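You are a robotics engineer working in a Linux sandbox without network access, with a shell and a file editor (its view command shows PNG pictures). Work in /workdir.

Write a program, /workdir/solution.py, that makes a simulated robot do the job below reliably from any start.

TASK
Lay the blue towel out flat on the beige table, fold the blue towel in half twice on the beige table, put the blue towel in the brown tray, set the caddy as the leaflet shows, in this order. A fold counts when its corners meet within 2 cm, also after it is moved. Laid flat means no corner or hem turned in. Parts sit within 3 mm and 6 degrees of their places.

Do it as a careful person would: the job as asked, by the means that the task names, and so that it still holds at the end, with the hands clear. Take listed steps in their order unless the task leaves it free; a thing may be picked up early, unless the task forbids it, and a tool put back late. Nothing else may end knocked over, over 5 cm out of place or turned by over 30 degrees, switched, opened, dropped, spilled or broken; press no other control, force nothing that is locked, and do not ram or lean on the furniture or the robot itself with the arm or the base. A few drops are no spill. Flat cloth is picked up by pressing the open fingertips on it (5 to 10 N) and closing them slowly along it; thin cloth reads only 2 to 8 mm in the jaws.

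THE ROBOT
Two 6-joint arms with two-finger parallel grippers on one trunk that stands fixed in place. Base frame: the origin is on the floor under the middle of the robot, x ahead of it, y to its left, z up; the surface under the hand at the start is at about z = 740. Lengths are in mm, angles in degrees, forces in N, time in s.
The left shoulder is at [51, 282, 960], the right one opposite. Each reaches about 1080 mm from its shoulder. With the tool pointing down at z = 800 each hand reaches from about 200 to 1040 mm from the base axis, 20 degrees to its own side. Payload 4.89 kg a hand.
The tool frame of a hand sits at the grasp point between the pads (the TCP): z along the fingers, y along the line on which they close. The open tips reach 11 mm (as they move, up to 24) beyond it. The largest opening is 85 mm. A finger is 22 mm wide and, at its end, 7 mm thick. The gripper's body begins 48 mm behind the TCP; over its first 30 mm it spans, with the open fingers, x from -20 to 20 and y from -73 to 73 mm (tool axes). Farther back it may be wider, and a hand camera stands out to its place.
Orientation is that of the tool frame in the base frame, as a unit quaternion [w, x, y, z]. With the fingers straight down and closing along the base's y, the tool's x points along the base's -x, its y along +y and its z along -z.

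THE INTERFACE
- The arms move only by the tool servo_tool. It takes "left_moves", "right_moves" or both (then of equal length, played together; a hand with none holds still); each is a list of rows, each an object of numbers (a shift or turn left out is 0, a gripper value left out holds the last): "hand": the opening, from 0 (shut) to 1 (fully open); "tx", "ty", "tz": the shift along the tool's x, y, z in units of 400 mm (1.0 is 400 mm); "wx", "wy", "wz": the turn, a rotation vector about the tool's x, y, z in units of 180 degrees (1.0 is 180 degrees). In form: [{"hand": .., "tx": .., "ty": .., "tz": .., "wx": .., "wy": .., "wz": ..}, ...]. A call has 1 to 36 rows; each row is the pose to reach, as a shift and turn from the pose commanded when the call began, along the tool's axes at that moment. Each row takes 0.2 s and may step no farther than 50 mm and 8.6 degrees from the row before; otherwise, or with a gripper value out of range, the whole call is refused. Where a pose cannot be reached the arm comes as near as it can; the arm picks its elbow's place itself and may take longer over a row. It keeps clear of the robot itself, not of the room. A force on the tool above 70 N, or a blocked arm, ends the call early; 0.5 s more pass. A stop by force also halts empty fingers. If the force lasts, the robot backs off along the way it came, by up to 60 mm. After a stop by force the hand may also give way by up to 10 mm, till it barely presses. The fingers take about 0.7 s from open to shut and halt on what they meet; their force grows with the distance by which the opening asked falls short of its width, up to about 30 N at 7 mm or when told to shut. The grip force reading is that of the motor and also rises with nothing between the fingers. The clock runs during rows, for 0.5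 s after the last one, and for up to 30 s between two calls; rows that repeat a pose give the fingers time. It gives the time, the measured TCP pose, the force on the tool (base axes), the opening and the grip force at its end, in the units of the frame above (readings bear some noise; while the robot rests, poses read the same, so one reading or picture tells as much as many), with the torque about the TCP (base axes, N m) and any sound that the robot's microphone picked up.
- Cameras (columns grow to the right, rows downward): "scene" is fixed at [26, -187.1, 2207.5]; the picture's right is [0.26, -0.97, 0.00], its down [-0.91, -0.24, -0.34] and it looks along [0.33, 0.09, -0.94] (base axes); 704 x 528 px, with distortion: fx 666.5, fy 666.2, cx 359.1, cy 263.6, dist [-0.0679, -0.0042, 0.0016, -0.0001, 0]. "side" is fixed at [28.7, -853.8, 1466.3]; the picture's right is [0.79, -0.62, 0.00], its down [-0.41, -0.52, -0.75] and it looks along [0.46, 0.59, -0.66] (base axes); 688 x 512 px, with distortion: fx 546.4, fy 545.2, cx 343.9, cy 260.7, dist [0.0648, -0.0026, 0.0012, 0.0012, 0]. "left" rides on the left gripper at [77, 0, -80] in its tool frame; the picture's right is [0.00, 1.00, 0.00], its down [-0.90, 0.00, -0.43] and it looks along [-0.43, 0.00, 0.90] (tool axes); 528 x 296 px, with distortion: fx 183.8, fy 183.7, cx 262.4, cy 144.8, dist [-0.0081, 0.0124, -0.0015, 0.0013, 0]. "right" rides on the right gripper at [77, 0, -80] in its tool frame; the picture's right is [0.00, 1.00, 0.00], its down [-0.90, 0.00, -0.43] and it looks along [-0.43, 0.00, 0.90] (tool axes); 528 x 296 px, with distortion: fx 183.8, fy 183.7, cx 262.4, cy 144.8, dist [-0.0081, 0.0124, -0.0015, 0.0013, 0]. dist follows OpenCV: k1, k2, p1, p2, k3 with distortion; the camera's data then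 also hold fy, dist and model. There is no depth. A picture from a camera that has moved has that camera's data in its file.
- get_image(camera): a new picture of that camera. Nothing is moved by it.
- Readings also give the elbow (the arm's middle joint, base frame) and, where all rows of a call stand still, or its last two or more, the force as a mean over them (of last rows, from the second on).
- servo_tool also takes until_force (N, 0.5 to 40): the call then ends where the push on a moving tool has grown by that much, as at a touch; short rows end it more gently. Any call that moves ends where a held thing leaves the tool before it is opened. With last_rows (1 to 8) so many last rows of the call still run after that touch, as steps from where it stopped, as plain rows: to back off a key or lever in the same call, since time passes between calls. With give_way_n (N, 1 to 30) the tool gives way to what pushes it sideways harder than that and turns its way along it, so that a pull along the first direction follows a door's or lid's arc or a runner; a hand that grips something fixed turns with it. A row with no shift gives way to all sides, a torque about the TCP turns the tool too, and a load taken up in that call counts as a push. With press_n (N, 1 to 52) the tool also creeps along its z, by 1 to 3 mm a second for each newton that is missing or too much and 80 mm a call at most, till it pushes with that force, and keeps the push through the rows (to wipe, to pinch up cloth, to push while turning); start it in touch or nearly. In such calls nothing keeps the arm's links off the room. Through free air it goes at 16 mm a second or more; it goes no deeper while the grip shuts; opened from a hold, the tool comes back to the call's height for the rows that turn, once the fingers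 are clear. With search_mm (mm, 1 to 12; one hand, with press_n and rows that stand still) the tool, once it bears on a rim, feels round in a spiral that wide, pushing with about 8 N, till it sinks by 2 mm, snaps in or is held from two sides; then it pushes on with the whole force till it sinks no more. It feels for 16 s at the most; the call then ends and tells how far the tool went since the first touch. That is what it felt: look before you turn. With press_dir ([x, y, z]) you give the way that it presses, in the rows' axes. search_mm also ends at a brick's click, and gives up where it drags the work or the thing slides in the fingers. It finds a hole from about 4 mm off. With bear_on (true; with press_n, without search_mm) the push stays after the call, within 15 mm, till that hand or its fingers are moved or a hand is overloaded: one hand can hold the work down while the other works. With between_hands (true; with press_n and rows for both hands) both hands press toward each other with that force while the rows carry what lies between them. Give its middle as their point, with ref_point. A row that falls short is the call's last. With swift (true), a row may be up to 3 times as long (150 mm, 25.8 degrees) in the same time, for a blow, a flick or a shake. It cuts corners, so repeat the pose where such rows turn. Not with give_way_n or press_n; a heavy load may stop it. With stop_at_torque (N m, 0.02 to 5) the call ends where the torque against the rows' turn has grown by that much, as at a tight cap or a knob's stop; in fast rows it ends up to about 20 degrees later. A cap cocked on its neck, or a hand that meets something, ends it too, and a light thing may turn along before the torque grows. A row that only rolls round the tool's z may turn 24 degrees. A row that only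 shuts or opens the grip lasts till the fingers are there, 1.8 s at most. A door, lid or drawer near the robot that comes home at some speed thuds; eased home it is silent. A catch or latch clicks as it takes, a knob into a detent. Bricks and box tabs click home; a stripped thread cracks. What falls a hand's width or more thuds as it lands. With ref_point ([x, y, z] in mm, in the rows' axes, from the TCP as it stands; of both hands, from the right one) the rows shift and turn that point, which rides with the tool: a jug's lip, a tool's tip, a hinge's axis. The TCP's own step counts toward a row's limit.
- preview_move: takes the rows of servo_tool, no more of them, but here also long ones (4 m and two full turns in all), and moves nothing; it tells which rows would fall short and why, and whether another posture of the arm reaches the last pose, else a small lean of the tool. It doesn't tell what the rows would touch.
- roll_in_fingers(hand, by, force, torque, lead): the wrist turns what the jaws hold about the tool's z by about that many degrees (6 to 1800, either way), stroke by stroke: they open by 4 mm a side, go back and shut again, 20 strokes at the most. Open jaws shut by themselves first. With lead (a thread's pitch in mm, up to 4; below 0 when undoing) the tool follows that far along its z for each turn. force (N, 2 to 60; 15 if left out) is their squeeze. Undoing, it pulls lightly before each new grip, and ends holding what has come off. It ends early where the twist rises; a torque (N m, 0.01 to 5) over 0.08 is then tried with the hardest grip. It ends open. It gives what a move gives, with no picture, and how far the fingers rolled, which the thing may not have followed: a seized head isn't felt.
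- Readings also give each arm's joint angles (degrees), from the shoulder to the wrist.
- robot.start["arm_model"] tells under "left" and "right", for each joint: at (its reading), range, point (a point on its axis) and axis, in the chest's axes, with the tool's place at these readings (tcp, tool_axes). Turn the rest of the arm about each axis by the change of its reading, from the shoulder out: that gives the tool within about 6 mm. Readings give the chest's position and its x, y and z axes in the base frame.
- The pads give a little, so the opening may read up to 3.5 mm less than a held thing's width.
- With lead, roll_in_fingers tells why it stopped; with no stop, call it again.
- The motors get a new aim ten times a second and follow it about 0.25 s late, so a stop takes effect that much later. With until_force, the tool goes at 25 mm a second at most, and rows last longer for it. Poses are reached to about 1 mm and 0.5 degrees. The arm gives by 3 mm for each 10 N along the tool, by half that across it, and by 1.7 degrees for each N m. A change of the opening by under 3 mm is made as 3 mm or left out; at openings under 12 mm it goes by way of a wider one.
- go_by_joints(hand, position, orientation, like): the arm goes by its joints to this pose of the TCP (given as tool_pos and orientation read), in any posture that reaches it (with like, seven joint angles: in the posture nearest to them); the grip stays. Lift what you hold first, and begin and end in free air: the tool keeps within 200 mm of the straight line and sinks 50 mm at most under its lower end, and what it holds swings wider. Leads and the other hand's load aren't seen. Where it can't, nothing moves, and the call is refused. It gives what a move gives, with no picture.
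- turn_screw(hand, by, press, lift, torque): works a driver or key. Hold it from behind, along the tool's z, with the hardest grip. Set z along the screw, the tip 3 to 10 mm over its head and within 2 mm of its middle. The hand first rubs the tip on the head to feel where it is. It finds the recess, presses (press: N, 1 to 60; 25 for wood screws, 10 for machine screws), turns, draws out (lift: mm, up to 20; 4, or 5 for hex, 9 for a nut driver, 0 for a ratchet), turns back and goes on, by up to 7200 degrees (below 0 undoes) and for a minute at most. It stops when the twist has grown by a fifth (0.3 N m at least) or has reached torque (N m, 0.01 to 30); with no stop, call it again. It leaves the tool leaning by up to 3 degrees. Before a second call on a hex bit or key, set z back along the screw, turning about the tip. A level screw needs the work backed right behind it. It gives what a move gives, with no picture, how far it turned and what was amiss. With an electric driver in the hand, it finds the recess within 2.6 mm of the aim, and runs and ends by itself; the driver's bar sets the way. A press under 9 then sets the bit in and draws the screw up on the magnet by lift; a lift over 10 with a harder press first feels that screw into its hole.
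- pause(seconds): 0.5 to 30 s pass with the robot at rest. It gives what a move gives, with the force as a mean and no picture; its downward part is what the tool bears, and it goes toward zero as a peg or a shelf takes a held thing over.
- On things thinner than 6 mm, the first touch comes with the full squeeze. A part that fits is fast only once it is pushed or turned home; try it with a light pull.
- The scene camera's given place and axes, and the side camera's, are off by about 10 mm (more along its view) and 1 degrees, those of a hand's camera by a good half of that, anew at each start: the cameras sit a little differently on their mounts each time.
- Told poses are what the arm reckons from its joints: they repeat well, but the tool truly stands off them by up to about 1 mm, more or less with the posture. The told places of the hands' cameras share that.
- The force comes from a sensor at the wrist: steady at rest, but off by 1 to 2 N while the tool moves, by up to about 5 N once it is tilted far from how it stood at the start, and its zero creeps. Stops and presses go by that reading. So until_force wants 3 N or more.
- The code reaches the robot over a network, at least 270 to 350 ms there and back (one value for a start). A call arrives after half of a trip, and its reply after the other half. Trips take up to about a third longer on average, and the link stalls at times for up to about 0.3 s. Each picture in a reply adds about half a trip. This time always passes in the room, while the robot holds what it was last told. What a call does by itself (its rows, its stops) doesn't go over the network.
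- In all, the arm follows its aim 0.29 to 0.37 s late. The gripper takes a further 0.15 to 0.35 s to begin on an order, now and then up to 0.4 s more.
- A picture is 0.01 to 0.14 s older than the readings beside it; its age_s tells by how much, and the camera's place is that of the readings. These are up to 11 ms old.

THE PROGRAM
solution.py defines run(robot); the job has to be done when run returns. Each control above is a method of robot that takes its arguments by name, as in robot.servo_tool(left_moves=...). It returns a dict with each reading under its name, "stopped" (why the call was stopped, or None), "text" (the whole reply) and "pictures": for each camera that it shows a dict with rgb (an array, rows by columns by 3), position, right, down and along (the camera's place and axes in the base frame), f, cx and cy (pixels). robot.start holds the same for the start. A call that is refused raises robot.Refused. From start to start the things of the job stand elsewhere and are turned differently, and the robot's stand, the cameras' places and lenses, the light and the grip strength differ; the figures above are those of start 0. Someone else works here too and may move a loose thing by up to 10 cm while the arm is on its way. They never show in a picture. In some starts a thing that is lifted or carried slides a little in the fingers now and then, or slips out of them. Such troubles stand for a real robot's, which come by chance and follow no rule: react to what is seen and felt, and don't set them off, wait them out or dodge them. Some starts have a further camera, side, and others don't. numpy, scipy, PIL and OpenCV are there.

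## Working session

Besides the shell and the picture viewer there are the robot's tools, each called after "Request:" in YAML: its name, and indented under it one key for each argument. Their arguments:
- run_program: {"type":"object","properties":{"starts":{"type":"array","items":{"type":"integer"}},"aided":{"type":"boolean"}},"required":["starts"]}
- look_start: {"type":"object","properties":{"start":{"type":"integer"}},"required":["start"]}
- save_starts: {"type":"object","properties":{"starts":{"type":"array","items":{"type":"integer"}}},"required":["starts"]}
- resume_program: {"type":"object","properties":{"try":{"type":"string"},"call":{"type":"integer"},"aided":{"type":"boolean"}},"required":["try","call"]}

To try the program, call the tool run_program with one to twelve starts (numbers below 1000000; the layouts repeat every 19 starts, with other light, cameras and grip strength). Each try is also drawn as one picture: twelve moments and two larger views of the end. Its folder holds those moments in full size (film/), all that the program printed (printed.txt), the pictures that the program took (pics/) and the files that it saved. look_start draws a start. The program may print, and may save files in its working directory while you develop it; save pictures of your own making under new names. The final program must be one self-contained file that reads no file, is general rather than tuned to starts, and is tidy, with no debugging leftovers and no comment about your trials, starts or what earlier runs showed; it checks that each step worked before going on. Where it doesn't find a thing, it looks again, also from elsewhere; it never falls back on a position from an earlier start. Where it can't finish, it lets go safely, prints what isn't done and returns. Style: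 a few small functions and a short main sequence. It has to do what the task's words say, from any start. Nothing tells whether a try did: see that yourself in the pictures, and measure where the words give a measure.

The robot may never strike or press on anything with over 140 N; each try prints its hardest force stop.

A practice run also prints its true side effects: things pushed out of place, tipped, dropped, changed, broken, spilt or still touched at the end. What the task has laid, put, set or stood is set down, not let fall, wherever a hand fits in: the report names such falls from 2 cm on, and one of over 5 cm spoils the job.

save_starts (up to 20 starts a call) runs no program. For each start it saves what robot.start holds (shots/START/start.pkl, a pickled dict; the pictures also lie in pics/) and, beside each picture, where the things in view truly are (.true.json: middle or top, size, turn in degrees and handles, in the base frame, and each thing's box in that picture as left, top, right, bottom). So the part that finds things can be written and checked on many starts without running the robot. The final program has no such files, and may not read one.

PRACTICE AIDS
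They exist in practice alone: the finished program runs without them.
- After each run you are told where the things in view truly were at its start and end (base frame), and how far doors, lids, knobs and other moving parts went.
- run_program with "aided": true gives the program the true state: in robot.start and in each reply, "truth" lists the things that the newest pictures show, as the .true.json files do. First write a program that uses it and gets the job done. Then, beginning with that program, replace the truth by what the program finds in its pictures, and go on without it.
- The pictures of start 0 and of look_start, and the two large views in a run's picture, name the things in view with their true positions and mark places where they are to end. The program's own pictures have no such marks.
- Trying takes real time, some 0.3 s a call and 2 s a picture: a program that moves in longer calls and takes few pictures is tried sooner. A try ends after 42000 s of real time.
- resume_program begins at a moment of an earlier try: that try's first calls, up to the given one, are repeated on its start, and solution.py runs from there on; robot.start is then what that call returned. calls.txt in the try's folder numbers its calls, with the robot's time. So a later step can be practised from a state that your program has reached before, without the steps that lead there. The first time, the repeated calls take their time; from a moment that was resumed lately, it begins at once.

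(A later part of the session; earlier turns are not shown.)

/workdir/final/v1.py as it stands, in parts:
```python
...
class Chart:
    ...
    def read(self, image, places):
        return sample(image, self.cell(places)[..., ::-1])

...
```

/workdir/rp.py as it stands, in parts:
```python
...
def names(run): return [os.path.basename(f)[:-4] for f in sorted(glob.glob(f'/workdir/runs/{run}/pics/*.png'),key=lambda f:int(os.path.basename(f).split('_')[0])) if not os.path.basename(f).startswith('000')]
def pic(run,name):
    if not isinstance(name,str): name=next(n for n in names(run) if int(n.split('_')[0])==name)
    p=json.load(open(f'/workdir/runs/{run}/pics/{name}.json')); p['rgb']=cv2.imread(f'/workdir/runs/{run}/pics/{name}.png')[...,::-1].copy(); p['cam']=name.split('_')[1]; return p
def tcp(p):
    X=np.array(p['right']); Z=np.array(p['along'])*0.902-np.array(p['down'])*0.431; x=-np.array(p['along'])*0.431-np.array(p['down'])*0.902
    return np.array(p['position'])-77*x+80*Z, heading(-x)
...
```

```bash
cd /workdir && cat > an3.py <<'EOF'
import glob,re,numpy as np
from scipy import spatial
for d in sorted(glob.glob('runs/030_*')+glob.glob('runs/029_*')):
    try: L=open(d+'/log.txt').read().split('\n')
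    except: L=open(d+'/printed.txt').read().split('\n')
    for i,l in enumerate(L):
        if l.startswith('CARRY (0)'):
            out=[]
            for m in L[i+1:i+40]:
                if m.startswith('ROUND') or m.startswith('DONE'): out.append(m[:20]); break
                if m.startswith('OBLONG'): out.append(m[:45])
                if m.startswith('GAP2') or m.startswith('CARRIED'): out.append(m[:150])
                if m.startswith('Beginning') or m.startswith('TROUBLE'): out.append(m[:80])
            print(d[5:],' | '.join(out))
EOF
python3 an3.py | cut -c1-420
```

```text
030_start101 OBLONG? [152.3 235.2] 0.923 [[623.0, -574.0], | GAP2 right 13.9 ('(835,-545,768) (844,-541,766) (844,-554,753) (845,-547,748)', 0.27) | CARRIED ('(835,-545,768) (844,-541,766) (844,-554,753) (845,-547,748)', 0.27) | DONE folding the tow
030_start103 OBLONG? [ 50. 222.] 0.858 [[336.0, -659.0], [ | TROUBLE the folded towel is askew | ROUND t=423
030_start103 OBLONG? [ 50. 228.] 0.872 [[322.0, -659.0], [ | TROUBLE the folded towel is askew | ROUND t=796
030_start103 OBLONG? [ 48. 230.] 0.855 [[324.0, -659.0], [ | TROUBLE the folded towel is askew | ROUND t=1300
030_start103 OBLONG? [ 48. 234.] 0.877 [[318.0, -659.0], [ | TROUBLE the folded towel is askew | ROUND t=1791
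030_start103 OBLONG? [ 54. 234.] 0.865 [[332.0, -659.0], [ | TROUBLE the folded towel is askew | ROUND t=2168
030_start103 OBLONG? [ 58. 214.] 0.789 [[304.0, -659.0], [ | TROUBLE the folded towel is askew | TROUBLE the towel could not be folded and put in the tray
030_start104 OBLONG? [153.7 226.7] 0.896 [[327.0, -763.0], | GAP2 right 11.6 ('(539,-752,750) (538,-753,756) (539,-756,762) (530,-756,768)', 0.24) | CARRIED ('(539,-752,750) (538,-753,756) (539,-756,762) (530,-756,768)', 0.24) | DONE folding the tow
030_start107 OBLONG? [149.9 238.1] 0.925 [[680.0, -628.0], | GAP2 right 13.8 ('(891,-591,767) (903,-591,759) (903,-592,753) (904,-585,748)', 0.25) | CARRIED ('(891,-591,767) (903,-591,759) (903,-592,753) (904,-585,748)', 0.25) | DONE folding the tow
030_start108 OBLONG? [154.3 231.7] 0.916 [[587.0, -557.0], | GAP2 right 16.0 ('(809,-553,748) (815,-552,754) (810,-551,764) (799,-558,765)', 0.25) | CARRIED ('(809,-553,748) (815,-552,754) (810,-551,764) (799,-558,765)', 0.25) | DONE folding the tow
030_start109 OBLONG? [148.7 239.1] 0.931 [[317.0, -770.0], | GAP2 right 14.7 ('(544,-750,753) (541,-750,748) (534,-746,769) (545,-745,759)', 0.26) | CARRIED ('(544,-750,753) (541,-750,748) (534,-746,769) (545,-745,759)', 0.26) | DONE folding the tow
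030_start110 OBLONG? [156.5 211.6] 0.893 [[367.0, -619.0], | GAP2 right 10.1 ('(566,-586,761) (561,-581,766) (573,-578,750) (570,-586,755)', 0.23) | CARRIED ('(566,-586,761) (561,-581,766) (573,-578,750) (570,-586,755)', 0.23) | DONE folding the tow
030_start111 OBLONG? [150.6 235.8] 0.924 [[358.0, -614.0], | GAP2 right 12.4 ('(575,-599,768) (584,-595,766) (583,-597,757) (583,-604,748)', 0.26) | CARRIED ('(575,-599,768) (584,-595,766) (583,-597,757) (583,-604,748)', 0.26) | DONE folding the tow
030_start112 OBLONG? [159.  215.6] 0.880 [[668.0, -525.0], | GAP2 right 13.4 ('(853,-491,773) (867,-483,760) (866,-495,757) (865,-499,750)', 0.24) | CARRIED ('(853,-491,773) (867,-483,760) (866,-495,757) (865,-499,750)', 0.24) | DONE folding the tow
030_start113 OBLONG? [149.2 243.2] 0.910 [[366.0, -421.0], | GAP2 right 15.1 ('(586,-398,763) (582,-393,774) (589,-396,748) (594,-391,752)', 0.25) | CARRIED ('(586,-398,763) (582,-393,774) (589,-396,748) (594,-391,752)', 0.25) | DONE folding the tow
030_start96 OBLONG? [166. 202.] 0.830 [[684.0, -521.0], [ | TROUBLE the folded towel is askew | ROUND t=539
030_start96 OBLONG? [153.5 223.9] 0.887 [[680.0, -524.0], | GAP2 right 8.5 ('(876,-486,749) (878,-480,755) (875,-492,760) (866,-490,767)', 0.24) | CARRIED ('(876,-486,749) (878,-480,755) (875,-492,760) (866,-490,767)', 0.24) | DONE folding the tow
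030_start99 OBLONG? [155.4 215.1] 0.885 [[433.0, -143.0], | GAP2 right 11.0 ('(627,-4,759) (618,-6,765) (623,-6,748) (629,-10,752)', 0.23) | CARRIED ('(627,-4,759) (618,-6,765) (623,-6,748) (629,-10,752)', 0.23) | DONE folding the tow
```

```bash
cd /workdir && cat runs/034_start116/printed.txt; cat labc.py
```

```text
The job is done.
from lab import *
import types
for f in ('room','parts','cloth'): exec(open('/workdir/src/%s.py'%f).read())
def cloth_of(run,n,z=744):
    v=snap(run,n); room=types.SimpleNamespace(zone=v.s['zone'],table=v.s['table']); c=Cloth(room,v,z)
    t=v.s['state'].get('truth'); t=t.get('things',t) if isinstance(t,dict) else t
    c.truth=next((a for a in t or [] if a['name']=='blue towel'),None)
    return c
def plan_rgb(c,zoom=2,pad=15):
    im=np.dstack([c.view.plan(c.view.rgb[...,k].astype(np.float32),c.chart,c.z) for k in range(3)])
    lo=np.maximum(c.chart.cell(c.points.min(0)).astype(int)-pad,0); hi=c.chart.cell(c.points.max(0)).astype(int)+pad
    im=im[lo[0]:hi[0],lo[1]:hi[1]]; im=np.clip(im*200/np.percentile(im,90),0,255).astype(np.uint8)
    im=cv2.resize(im,None,fx=zoom,fy=zoom,interpolation=cv2.INTER_CUBIC)
    def px(p): q=(c.chart.cell(p)-lo+0.5)*zoom; return (int(q[1]),int(q[0]))
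    return im,px
```

```bash
cd /workdir && cat > an4.py <<'EOF'
from rp import *
ims=[]
for k in (116,123,125,114):
    run='034_start%d'%k; ns=names(run)
    last=max(i for i,n in enumerate(ns) if n.endswith('right'))
    sel=[n for n in ns[last-3:last+1]]
    print(k,[(n,tcp(pic(run,n))[0].round(),round(tcp(pic(run,n))[1])) for n in sel])
    for n in sel[-2:]:
        im=pic(run,n)['rgb']; ims.append(cv2.resize(im,None,fx=1.6,fy=1.6,interpolation=cv2.INTER_CUBIC))
H=np.vstack([np.hstack(ims[i:i+2]) for i in range(0,len(ims),2)])
cv2.imwrite('v/a.png',H[...,::-1])
EOF
python3 an4.py
```

```text
116 [('238_right', array([ 355., -373.,  901.]), 1), ('253_right', array([ 474., -577.,  989.]), 0), ('255_right', array([ 466., -583., 1070.]), 0), ('257_right', array([ 564., -587.,  834.]), 92)]
123 [('383_right', array([ 334., -470.,  900.]), -7), ('397_right', array([ 422., -678.,  990.]), 0), ('399_right', array([ 402., -688., 1069.]), 0), ('401_right', array([ 497., -686.,  835.]), 88)]
125 [('943_right', array([ 453., -217.,  899.]), -2), ('957_right', array([ 575., -428.,  990.]), 0), ('959_right', array([ 553., -441., 1070.]), 0), ('961_right', array([ 651., -426.,  835.]), 94)]
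114 [('288_right', array([ 306., -324.,  898.]), -7), ('302_right', array([ 475., -527.,  990.]), 0), ('304_right', array([ 493., -543., 1069.]), 0), ('306_right', array([ 596., -533.,  835.]), 94)]
```

View /workdir/v/a.png

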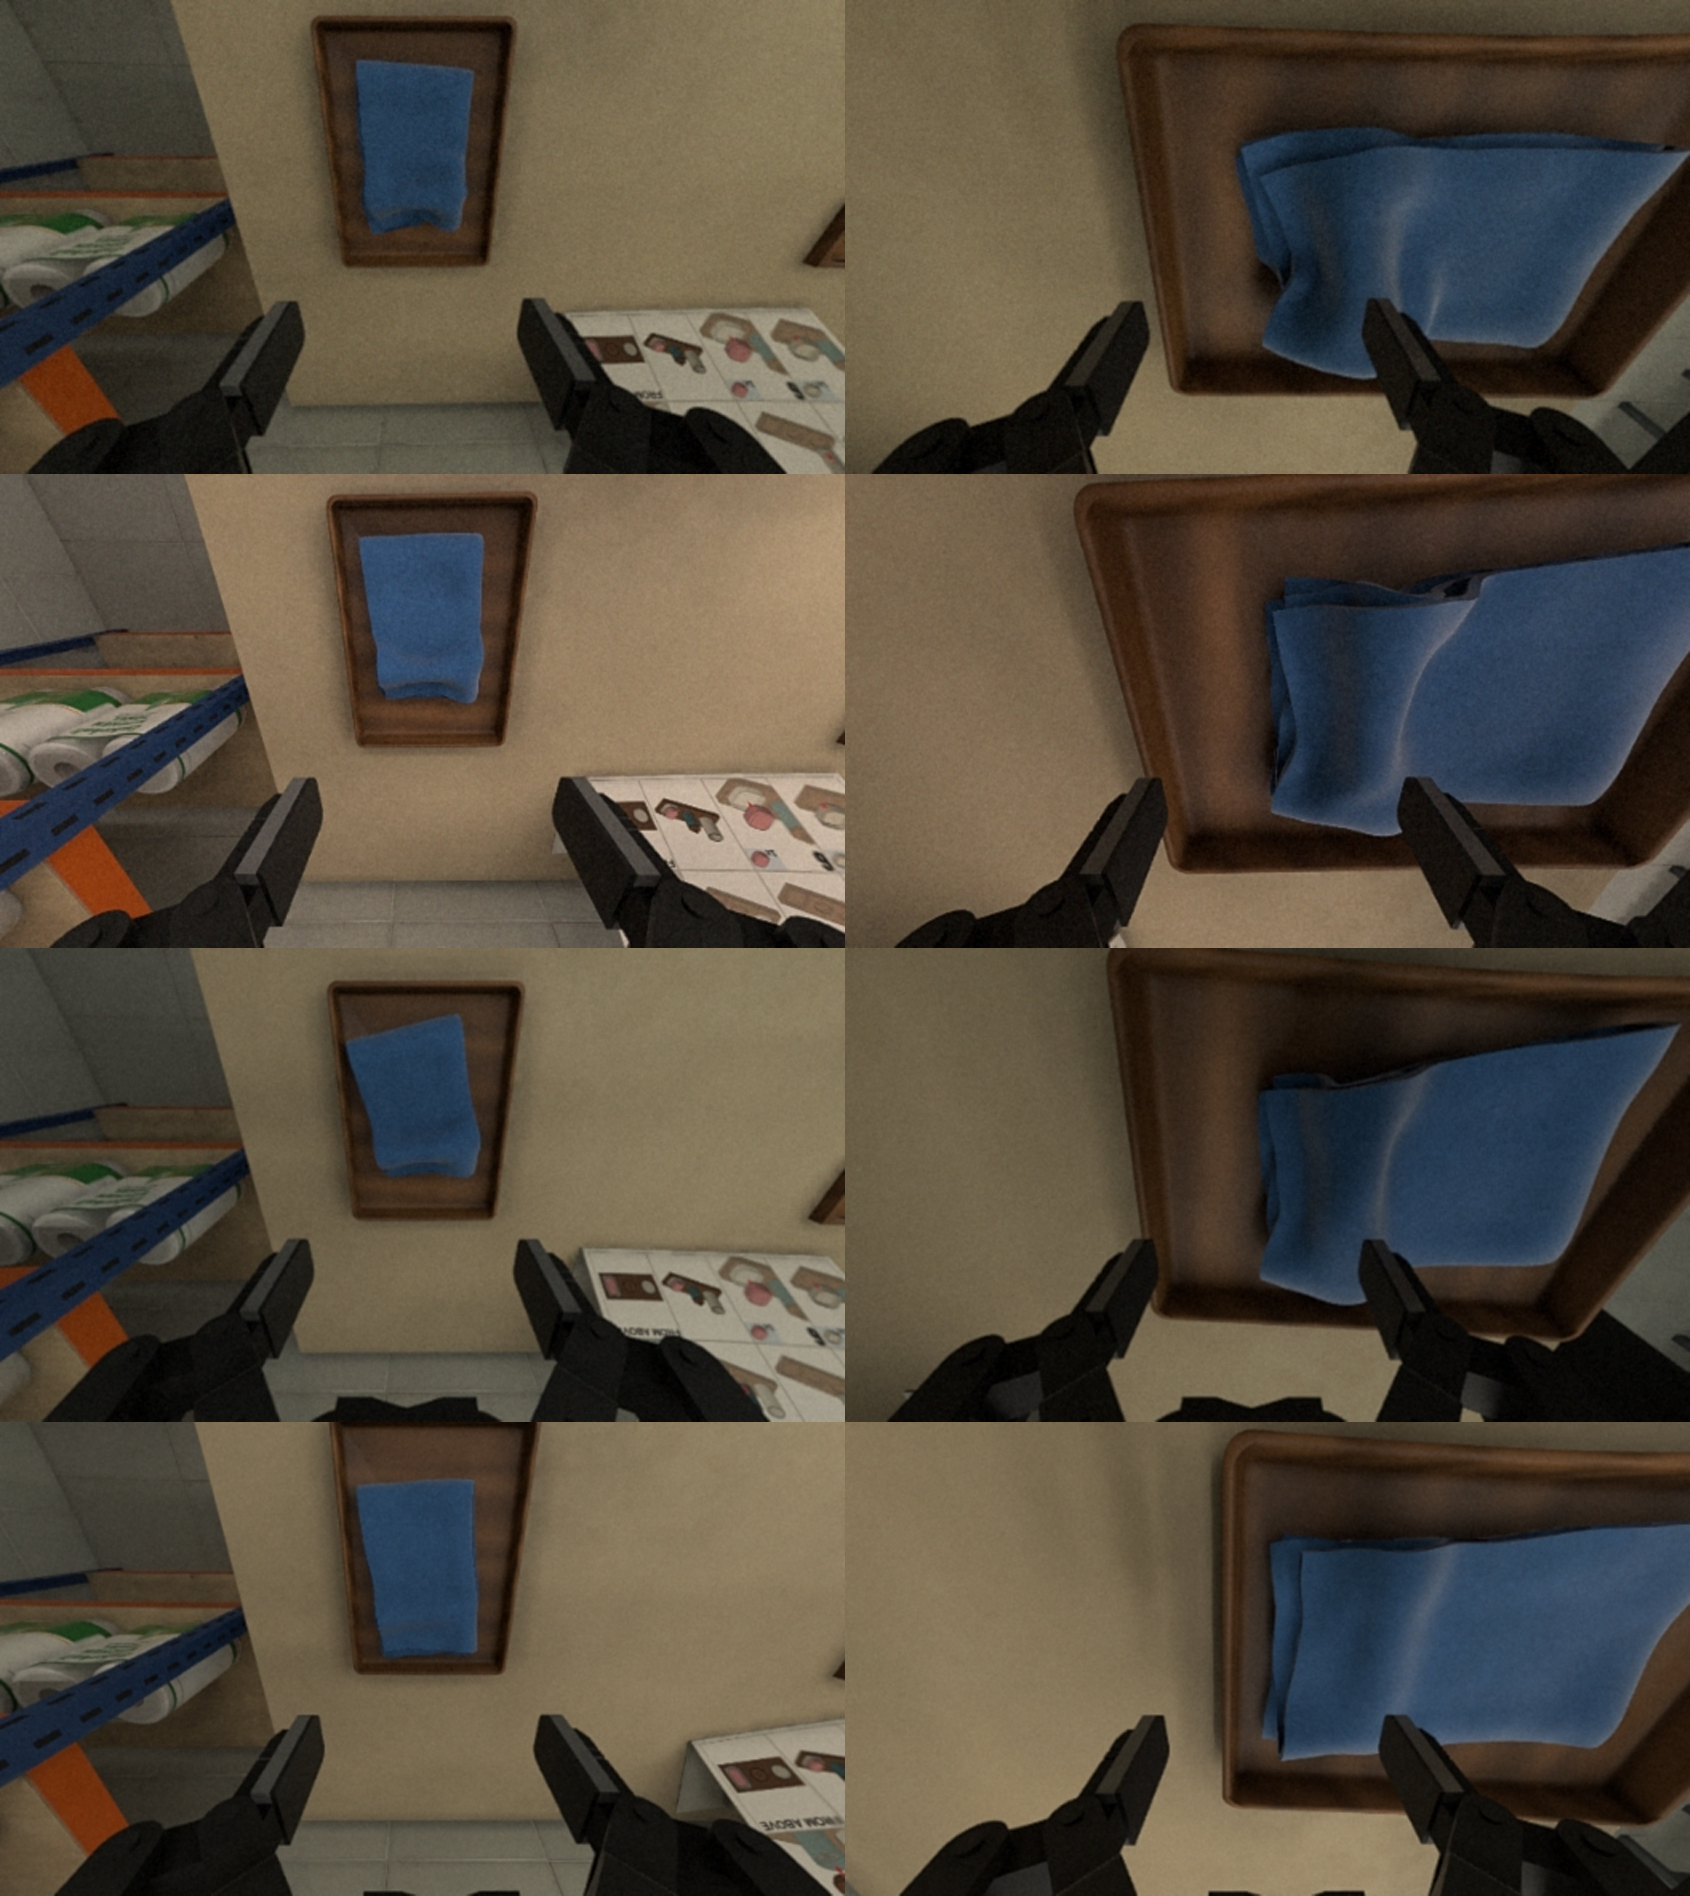

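```bash
cd /workdir && cat cm.py cl.py lab.py | head -120; ls runs/029_start76 | head -80; grep -n "CARR\|OBLONG\|LOOK" runs/029_start76/log.txt | tail -40 | cut -c1-200
```

```text
from lab import *
import re
def C(l): return np.array(re.findall(r'\((-?\d+),(-?\d+),(-?\d+)\)',l),float)
sp=lambda c:np.linalg.norm(c[:,None,:2]-c[:,:2],axis=-1).max()
for d in sorted(glob.glob('runs/'+sys.argv[1])):
    on=False; first=True
    for l in open(d+'/log.txt'):
        w=l.split()
        if not w: continue
        if w[0]=='ROUND': first=True
        if w[0]=='CARRY' and w[1][0]=='(' and first:
            on=True; first=False; name=re.search(r'\(.*?\)',l)[0]; c0=C(l); order=np.argsort(c0[:,2]); line='%s %-11s'%(d[-2:],name.replace(' ',''))
        if not on: continue
        if w[0]=='PEEK' and w[2] in('hung','over','low','opened'):
            st=pickle.load(open(glob.glob(d+'/s%03d_*'%int(w[1]))[0],'rb'))['state']; p=np.array(st[w[3]+'_tool_pos']); R=Rotation.from_quat(np.roll(st[w[3]+'_orientation'],-1)).as_matrix(); tip=p+R[:,2]*24
            c=C(l)[order]
            line+=' |%s '%w[2][:2]+' '.join('%d/%d'%(a[0]-tip[0],a[2]-tip[2]) for a in c)+(' lean%d'%np.degrees(np.arcsin(R[0,2])) if w[2]=='over' else '')
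        if w[0]=='CARRIED':
            print(line,'-> sp%2d'%sp(C(l))); on=False
import sys,glob,re,numpy as np
def C(l): return np.array(re.findall(r'\((-?\d+),(-?\d+),(-?\d+)\)',l),float)
sp=lambda c:np.linalg.norm(c[:,None,:2]-c[:,:2],axis=-1).max()
for d in sorted(glob.glob('runs/'+sys.argv[1])):
    on=False
    for l in open(d+'/log.txt'):
        w=l.split()
        if not w: continue
        if w[0]=='CARRY' and w[1][0]=='(':
            on=True; name=re.search(r'\(.*?\)',l)[0]; c0=C(l); order=np.argsort(c0[:,2]); line='%s %-11s sp%2d'%(d[-2:],name.replace(' ',''),sp(c0))
        if not on: continue
        if w[0]=='shut': line+=' w'+w[w.index('w')+1]
        if w[0]=='pressed': line+=' p'+w[1]
        if w[0]=='PEEK' and w[2] in('over','low','opened'):
            import pickle
            st=pickle.load(open(glob.glob(d+'/s%03d_*'%int(w[1]))[0],'rb'))['state']; p=np.array(st[w[3]+'_tool_pos'])
            c=C(l)[order]
            if w[2]=='low': line+=' |#%s '%w[1]+' '.join('%d/%d'%(a[0]-p[0],a[2]-745) for a in c)
        if w[0]=='GAP2': line+=' seen'+w[2]
        if w[0]=='TROUBLE': line+=' T:'+l[8:25].strip()
        if w[0]=='CARRIED':
            c=C(l)[order]; print(line,'-> sp%2d'%sp(c),' '.join('%d,%d'%tuple(a[:2]-c[3,:2]) for a in c[:3]),'z%d'%(c[3,2]-745)); on=False
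import pickle,glob,sys,json,time
exec(open('/workdir/src/base.py').read()); exec(open('/workdir/src/view.py').read()); exec(open('/workdir/src/shapes.py').read())
TR=pickle.load(open('/workdir/truth.pkl','rb'))
def snaps(run,tag=None):
    out=[]
    for f in sorted(glob.glob(f'/workdir/runs/{run}/s[0-9]*.pkl')):
        if tag is None or f.split('/')[-1][5:-4] in tag.split(','): out.append(pickle.load(open(f,'rb')))
    return out
def views(run,tag,cam): return [View(s["pics"][cam],s.get("beige",beige_of(run,cam)),s["state"][cam+"_gripper_width"] if cam in HANDS else None).mounted(s.get("mount",np.zeros(6))) for s in snaps(run,tag) if cam in s['pics']]
def tile(ims,cols,name='a'):
    H=max(i.shape[0] for i in ims); W=max(i.shape[1] for i in ims)
    ims=[i if i.ndim==3 else np.dstack([i]*3) for i in ims]
    ims=[np.pad(i,((0,H-i.shape[0]),(0,W-i.shape[1]),(0,0))) for i in ims]
    while len(ims)%cols: ims.append(np.zeros_like(ims[0]))
    cv2.imwrite(f'/workdir/v/{name}.png',np.vstack([np.hstack(ims[k:k+cols]) for k in range(0,len(ims),cols)])[:,:,::-1])
S9=[1,4,5,8,9,12,14,15,16,18]
np.set_printoptions(precision=2,suppress=True,linewidth=200)
COL={'beige':(200,180,120),'white':(255,255,255),'teal':(0,200,150),'brown':(130,60,0),'pink':(255,100,200),'blue':(0,60,255)}
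def painted(v):
    o=np.zeros_like(v.rgb)
    for n,c in COL.items(): o[v.masks[n]]=c
    return o

NM={'mug':('tooth mug',MUG),'jar':('bud jar',JAR),'lid':('jar lid',LID),'dish':('guest soap dish',DISH),'soap':('pink guest soap',SOAP),'caddy':('basin caddy',CADDY),'tray':('towel tray',TRAY)}
def true_pose(k,tag):
    t=TR[k][NM[tag][0]]; return np.array([*t['centre'][:2],t['yaw']+(90 if tag in('dish','soap','tray') else 0)])
def snap(run,n):
    s=pickle.load(open(glob.glob(f'/workdir/runs/{run}/s%03d_*.pkl'%n)[0],'rb')); cam=list(s['pics'])[0]
    v=View(s["pics"][cam],s.get("beige",beige_of(run,cam)),s["state"][cam+"_gripper_width"] if cam in HANDS else None).mounted(s.get('mount',np.zeros(6))); v.s=s; return v

import functools
@functools.lru_cache(None)
def beige_of(run,cam):
    for f in sorted(glob.glob(f'/workdir/runs/{run}/s[0-9]*.pkl')):
        s=pickle.load(open(f,'rb'))
        if cam in s['pics']: return table_tint(s['pics'][cam]['rgb'])
calls.txt
film
film.png
log.txt
pics
printed.txt
s001_search.pkl
s002_calibrate.pkl
s003_calibrate.pkl
s004_calibrate.pkl
s005_calibrate.pkl
s006_calibrate.pkl
s007_search.pkl
s008_calibrate.pkl
s009_calibrate.pkl
s010_calibrate.pkl
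s011_calibrate.pkl
s012_calibrate.pkl
s013_survey.pkl
s014_survey.pkl
s015_survey.pkl
s016_survey.pkl
s017_parkingplace.pkl
s018_locate.pkl
s019_pick.pkl
s020_parkingplace.pkl
s021_locate.pkl
s022_pick.pkl
s023_parkingplace.pkl
s024_locate.pkl
s025_pick.pkl
s026_seetowel.pkl
s027_pinch.pkl
s028_shut.pkl
s029_trailed.pkl
s030_layfromtip.pkl
s031_pinch.pkl
s032_shut.pkl
s033_taut.pkl
s034_seetowel.pkl
s035_pinch.pkl
s036_shut.pkl
s037_pinch.pkl
s038_shut.pkl
s039_taut.pkl
s040_seetowel.pkl
s041_pinch.pkl
s042_shut.pkl
s043_pinch.pkl
s044_shut.pkl
s045_closein.pkl
s046_closein.pkl
s047_closein.pkl
s048_closein.pkl
s049_closein.pkl
s050_closein.pkl
s051_closein.pkl
s052_closein.pkl
s053_low.pkl
s054_layercorners.pkl
s055_layercorners.pkl
s056_seetowel.pkl
s057_pinch.pkl
s058_shut.pkl
s059_closein.pkl
s060_closein.pkl
s061_low.pkl
s062_layercorners.pkl
s063_seetowel.pkl
s064_seetowel.pkl
s065_locate.pkl
s066_grippacket.pkl
s067_shut.pkl
s068_hung.pkl
s069_over.pkl
s070_low.pkl
s071_opened.pkl
s072_layercorners.pkl
s073_seetowel.pkl
s074_locate.pkl
121:OBLONG? [145.  237.6] 0.931 [[277.0, -341.0], [294.0, -107.0], [415.0, -347.0], [436.0, -120.0]]
122:CARRY (35, 15, 20) t=370 in [[0.071, 0.997], [0.999, -0.044]] ('(283,-332,764) (278,-339,758) (281,-339,750) (282,-331,743)', 0.26)
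123:LOOK 65 locate right t=373.2
124:LOOK 66 grippacket right t=376.6
133:LOOK 72 layercorners right t=412.7
136:LOOK 73 seetowel right t=417.6 ('(586,-594,771) (596,-600,763) (593,-600,755) (594,-597,748)', 0.26)
138:OBLONG? [147.2 235.7] 0.939 [[370.0, -613.0], [368.0, -470.0], [602.0, -601.0], [597.0, -462.0]]
140:CARRIED (35, 15, 20) 12 ('(586,-594,771) (596,-600,763) (593,-600,755) (594,-597,748)', 0.26)
141:CARRY (0, 25, 0) t=418 in [[-0.999, -0.052], [-0.036, 0.999]] ('(586,-594,771) (596,-600,763) (593,-600,755) (594,-597,748)', 0.26)
142:LOOK 74 locate right t=420.2
143:LOOK 75 grippacket right t=424.7
152:LOOK 81 layercorners right t=456.1
155:LOOK 82 seetowel right t=461.1 ('(557,-593,766) (565,-599,760) (558,-601,754) (560,-596,748)', 0.21)
157:OBLONG? [158.4 205.7] 0.845 [[379.0, -616.0], [378.0, -470.0], [566.0, -611.0], [580.0, -459.0]]
159:CARRIED (0, 25, 0) 10 ('(557,-593,766) (565,-599,760) (558,-601,754) (560,-596,748)', 0.21)
160:CARRY (35, 15, 0) t=461 in [[-1.0, -0.025], [0.087, 0.996]] ('(557,-593,766) (565,-599,760) (558,-601,754) (560,-596,748)', 0.21)
161:LOOK 83 locate right t=463.6
162:LOOK 84 grippacket right t=467.8
171:LOOK 90 layercorners right t=500.3
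174:LOOK 91 seetowel right t=505.1 ('(554,-587,766) (549,-595,757) (541,-598,754) (541,-592,748)', 0.17)
176:OBLONG? [165.5 166.2] 0.850 [[415.0, -628.0], [396.0, -487.0], [574.0, -606.0], [555.0, -445.0]]
178:CARRIED (35, 15, 0) 17 ('(554,-587,766) (549,-595,757) (541,-598,754) (541,-592,748)', 0.17)
179:CARRY (35, 0, 0) t=505 in [[-0.99, -0.138], [-0.118, 0.993]] ('(554,-587,766) (549,-595,757) (541,-598,754) (541,-592,748)', 0.17)
180:LOOK 92 locate right t=507.6
181:LOOK 93 grippacket right t=512.2
190:LOOK 99 layercorners right t=543.7
193:LOOK 100 seetowel right t=548.6 ('(592,-583,755) (593,-582,749) (521,-604,748) (501,-602,750)', 0.23)
195:OBLONG? [158.7 207.7] 0.881 [[402.0, -632.0], [372.0, -491.0], [602.0, -590.0], [566.0, -447.0]]
197:CARRIED (35, 0, 0) 94 ('(592,-583,755) (593,-582,749) (521,-604,748) (501,-602,750)', 0.23)
199:LOOK 101 seetowel right t=557.9 ('(592,-583,755) (593,-582,749) (521,-604,748) (501,-602,750)', 0.23)
202:LOOK 102 pinch right t=562.0
208:LOOK 105 layfromtip left t=596.3 ('(433,-397,949) (410,-351,925) (416,-240,743) (411,-286,743)', 0.2)
210:LOOK 106 seetowel right t=617.1 ('(446,-352,745) (423,-255,751) (400,49,745) (405,-11,743)', 0.49)
211:LOOK 107 seetowel right t=619.8 ('(446,-352,745) (423,-255,751) (400,49,745) (405,-11,743)', 0.49)
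214:LOOK 108 pinch right t=623.8
219:LOOK 111 layfromtip left t=645.5 ('(331,-161,745) (428,-194,748) (405,-407,1070) (389,-467,824)', 0.26)
221:LOOK 112 pinch left t=648.3
227:LOOK 115 seetowel right t=684.1 ('(351,126,743) (595,7,749) (361,-376,757) (424,-230,743)', 0.58)
230:LOOK 116 pinch left t=688.6
235:LOOK 118 pinch right t=708.0
```

```bash
cd /workdir && grep -n -A25 "CARRY (0)" runs/030_start110/log.txt | cut -c1-220 | head -40; cat exp/land.py
```

```text
173:CARRY (0) t=565 ('(266,-341,757) (276,-331,773) (270,-338,744) (272,-341,751)', 0.27)
174-LOOK 92 grippacket right t=568.1
175-touch 2.4 t=573.4 stop: stopped in row 5 (right hand): the force on the tool changed | r [328.6, -282.9, 765.8] F [-1.1, -0.8, 3.4] w 85.1 g 0.7
176-shut t=579.0 stop: None | r [331.1, -256.2, 789.4] F [0.1, -0.9, -0.8] w 16.5 g 34.7
177-PEEK 93 shut right t=579.0 ('(277,-285,756) (289,-288,765) (274,-282,745) (276,-284,750)', 0.19)
178-PEEK 94 hung right t=585.2 ('(381,-593,901) (384,-585,917) (362,-598,873) (379,-594,888)', 0.09)
179-PEEK 95 over right t=590.0 ('(518,-590,799) (510,-582,816) (509,-590,751) (519,-592,777)', 0.18)
180-PEEK 96 low right t=593.6 ('(491,-593,762) (488,-584,773) (504,-585,748) (496,-594,756)', 0.19)
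181-pressed 771.9 t=595.5 stop: stopped in row 3 (right hand): the force on the tool changed | r [452.4, -546.1, 795.6] F [-0.3, -0.8, 1.7] w 14.3 g 27.4
182-PEEK 97 opened right t=599.3 ('(529,-593,761) (524,-588,766) (537,-586,750) (533,-594,756)', 0.23)
183-LOOK 98 seetowel right t=608.4 ('(566,-586,761) (561,-581,766) (573,-578,750) (570,-586,755)', 0.23)
184-OBLONG? [156.5 211.6] 0.893 [[367.0, -619.0], [361.0, -475.0], [574.0, -601.0], [562.0, -449.0]]
185-LOOK 99 layercorners right t=613.6
186-LAYERS 5 right seen [[561.2, -581.0], [570.9, -583.8], [569.3, -586.6]] in [[-0.996, -0.088], [-0.078, 0.997]] ('(566,-586,761) (561,-581,766) (573,-578,750) (570,-586,755)', 0.23)
187-GAP2 right 10.1 ('(566,-586,761) (561,-581,766) (573,-578,750) (570,-586,755)', 0.23)
188-CARRIED ('(566,-586,761) (561,-581,766) (573,-578,750) (570,-586,755)', 0.23)
189-IN TRAY [ 468.6 -530.8    0.4] -24.04147848734866
190-DONE folding the towel and putting it in the tray t=614 ('(566,-586,761) (561,-581,766) (573,-578,750) (570,-586,755)', 0.23)
191-LOOK 100 locate left t=621.6
192-LOOK 101 locate left t=626.2
193-LOOK 102 pick left t=628.6
194-grip mug t=636.2 stop: None | l [470.1, 368.0, 807.7] F [-1.2, 0.7, 0.8] w 56.1 g 38.8
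195-CARRY mug [469.3 360.2  90. ] [10. 10. 10. 10. 10. 10. 10. 10. 10. 10. 10. 10. 10. 10. 26. 28. 28. 28.
196- 28. 28. 28. 28. 28. 28. 28.]
197-LOOK 103 caddystands left t=642.5
198-HOVER [ -0.6 -24.9  -0.2] 0.32


LANDINGS = [(35, 0, 0), (35, 15, 0), (35, 15, 20), (0, 25, 0), (0, 25, 30), (50, 0, 0), (20, 30, 0)]
GATE2 = 30
_hg = hem_gap
def hem_gap(*a):
    return _hg(*a) - 8


def spread_now(rig):
    t = truth(rig)
    c = np.array(t["own_corners"])[:, :2] if t else np.zeros((1, 2))
    return np.linalg.norm(c[:, None] - c, axis=-1).max()


class TimeUp(Exception):
    pass
_see = see_towel
def see_towel(room, place, z, thickness=4):
    if thickness == 4 and room.rig.state["time"] > LIMIT - 220:
        raise TimeUp
    return _see(room, place, z, thickness)
LIMIT = 900


def carries(room, packet):
    global LANDING
    for k in [*_rng.permutation(len(LANDINGS))] * 2:
        LANDING, room.last = LANDINGS[k], None
        print("CARRY", LANDING, "t=%.0f" % room.rig.state["time"], "in", np.round(packet[1:], 3).tolist(), corners_now(room.rig))
        with contextlib.suppress(Trouble):
            put_in_tray(room, packet)
            print("STOWED")
        print("CARRIED", LANDING, "%.0f" % spread_now(room.rig), corners_now(room.rig))
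        if room.last is None or spread_now(room.rig) > 32 or room.rig.state["time"] > LIMIT:
            return
        corners = room.last.corners()
        k = int(np.argmin(np.linalg.norm(corners[1] - room.laid.corner, axis=1)))
        packet = Packet(corners[1, k], *sides_from(corners, 1, k)[::-1])


def towel_round(room):
    import traceback
    try:
        print("ROUND t=%.0f" % room.rig.state["time"])
        carries(room, fold_twice(room, lay_flat(room)))
    except Trouble:
        pass
    except TimeUp:
        raise
    except Exception:
        print("CRASH", traceback.format_exc())
    put_down(room)


def run(robot):
    room = Room(robot)
    with contextlib.suppress(Trouble, TimeUp):
        survey(room)
        print("SURVEY", room.table, room.zone)
        clear_the_zone(room)
        for _ in range(4):
            towel_round(room)
```

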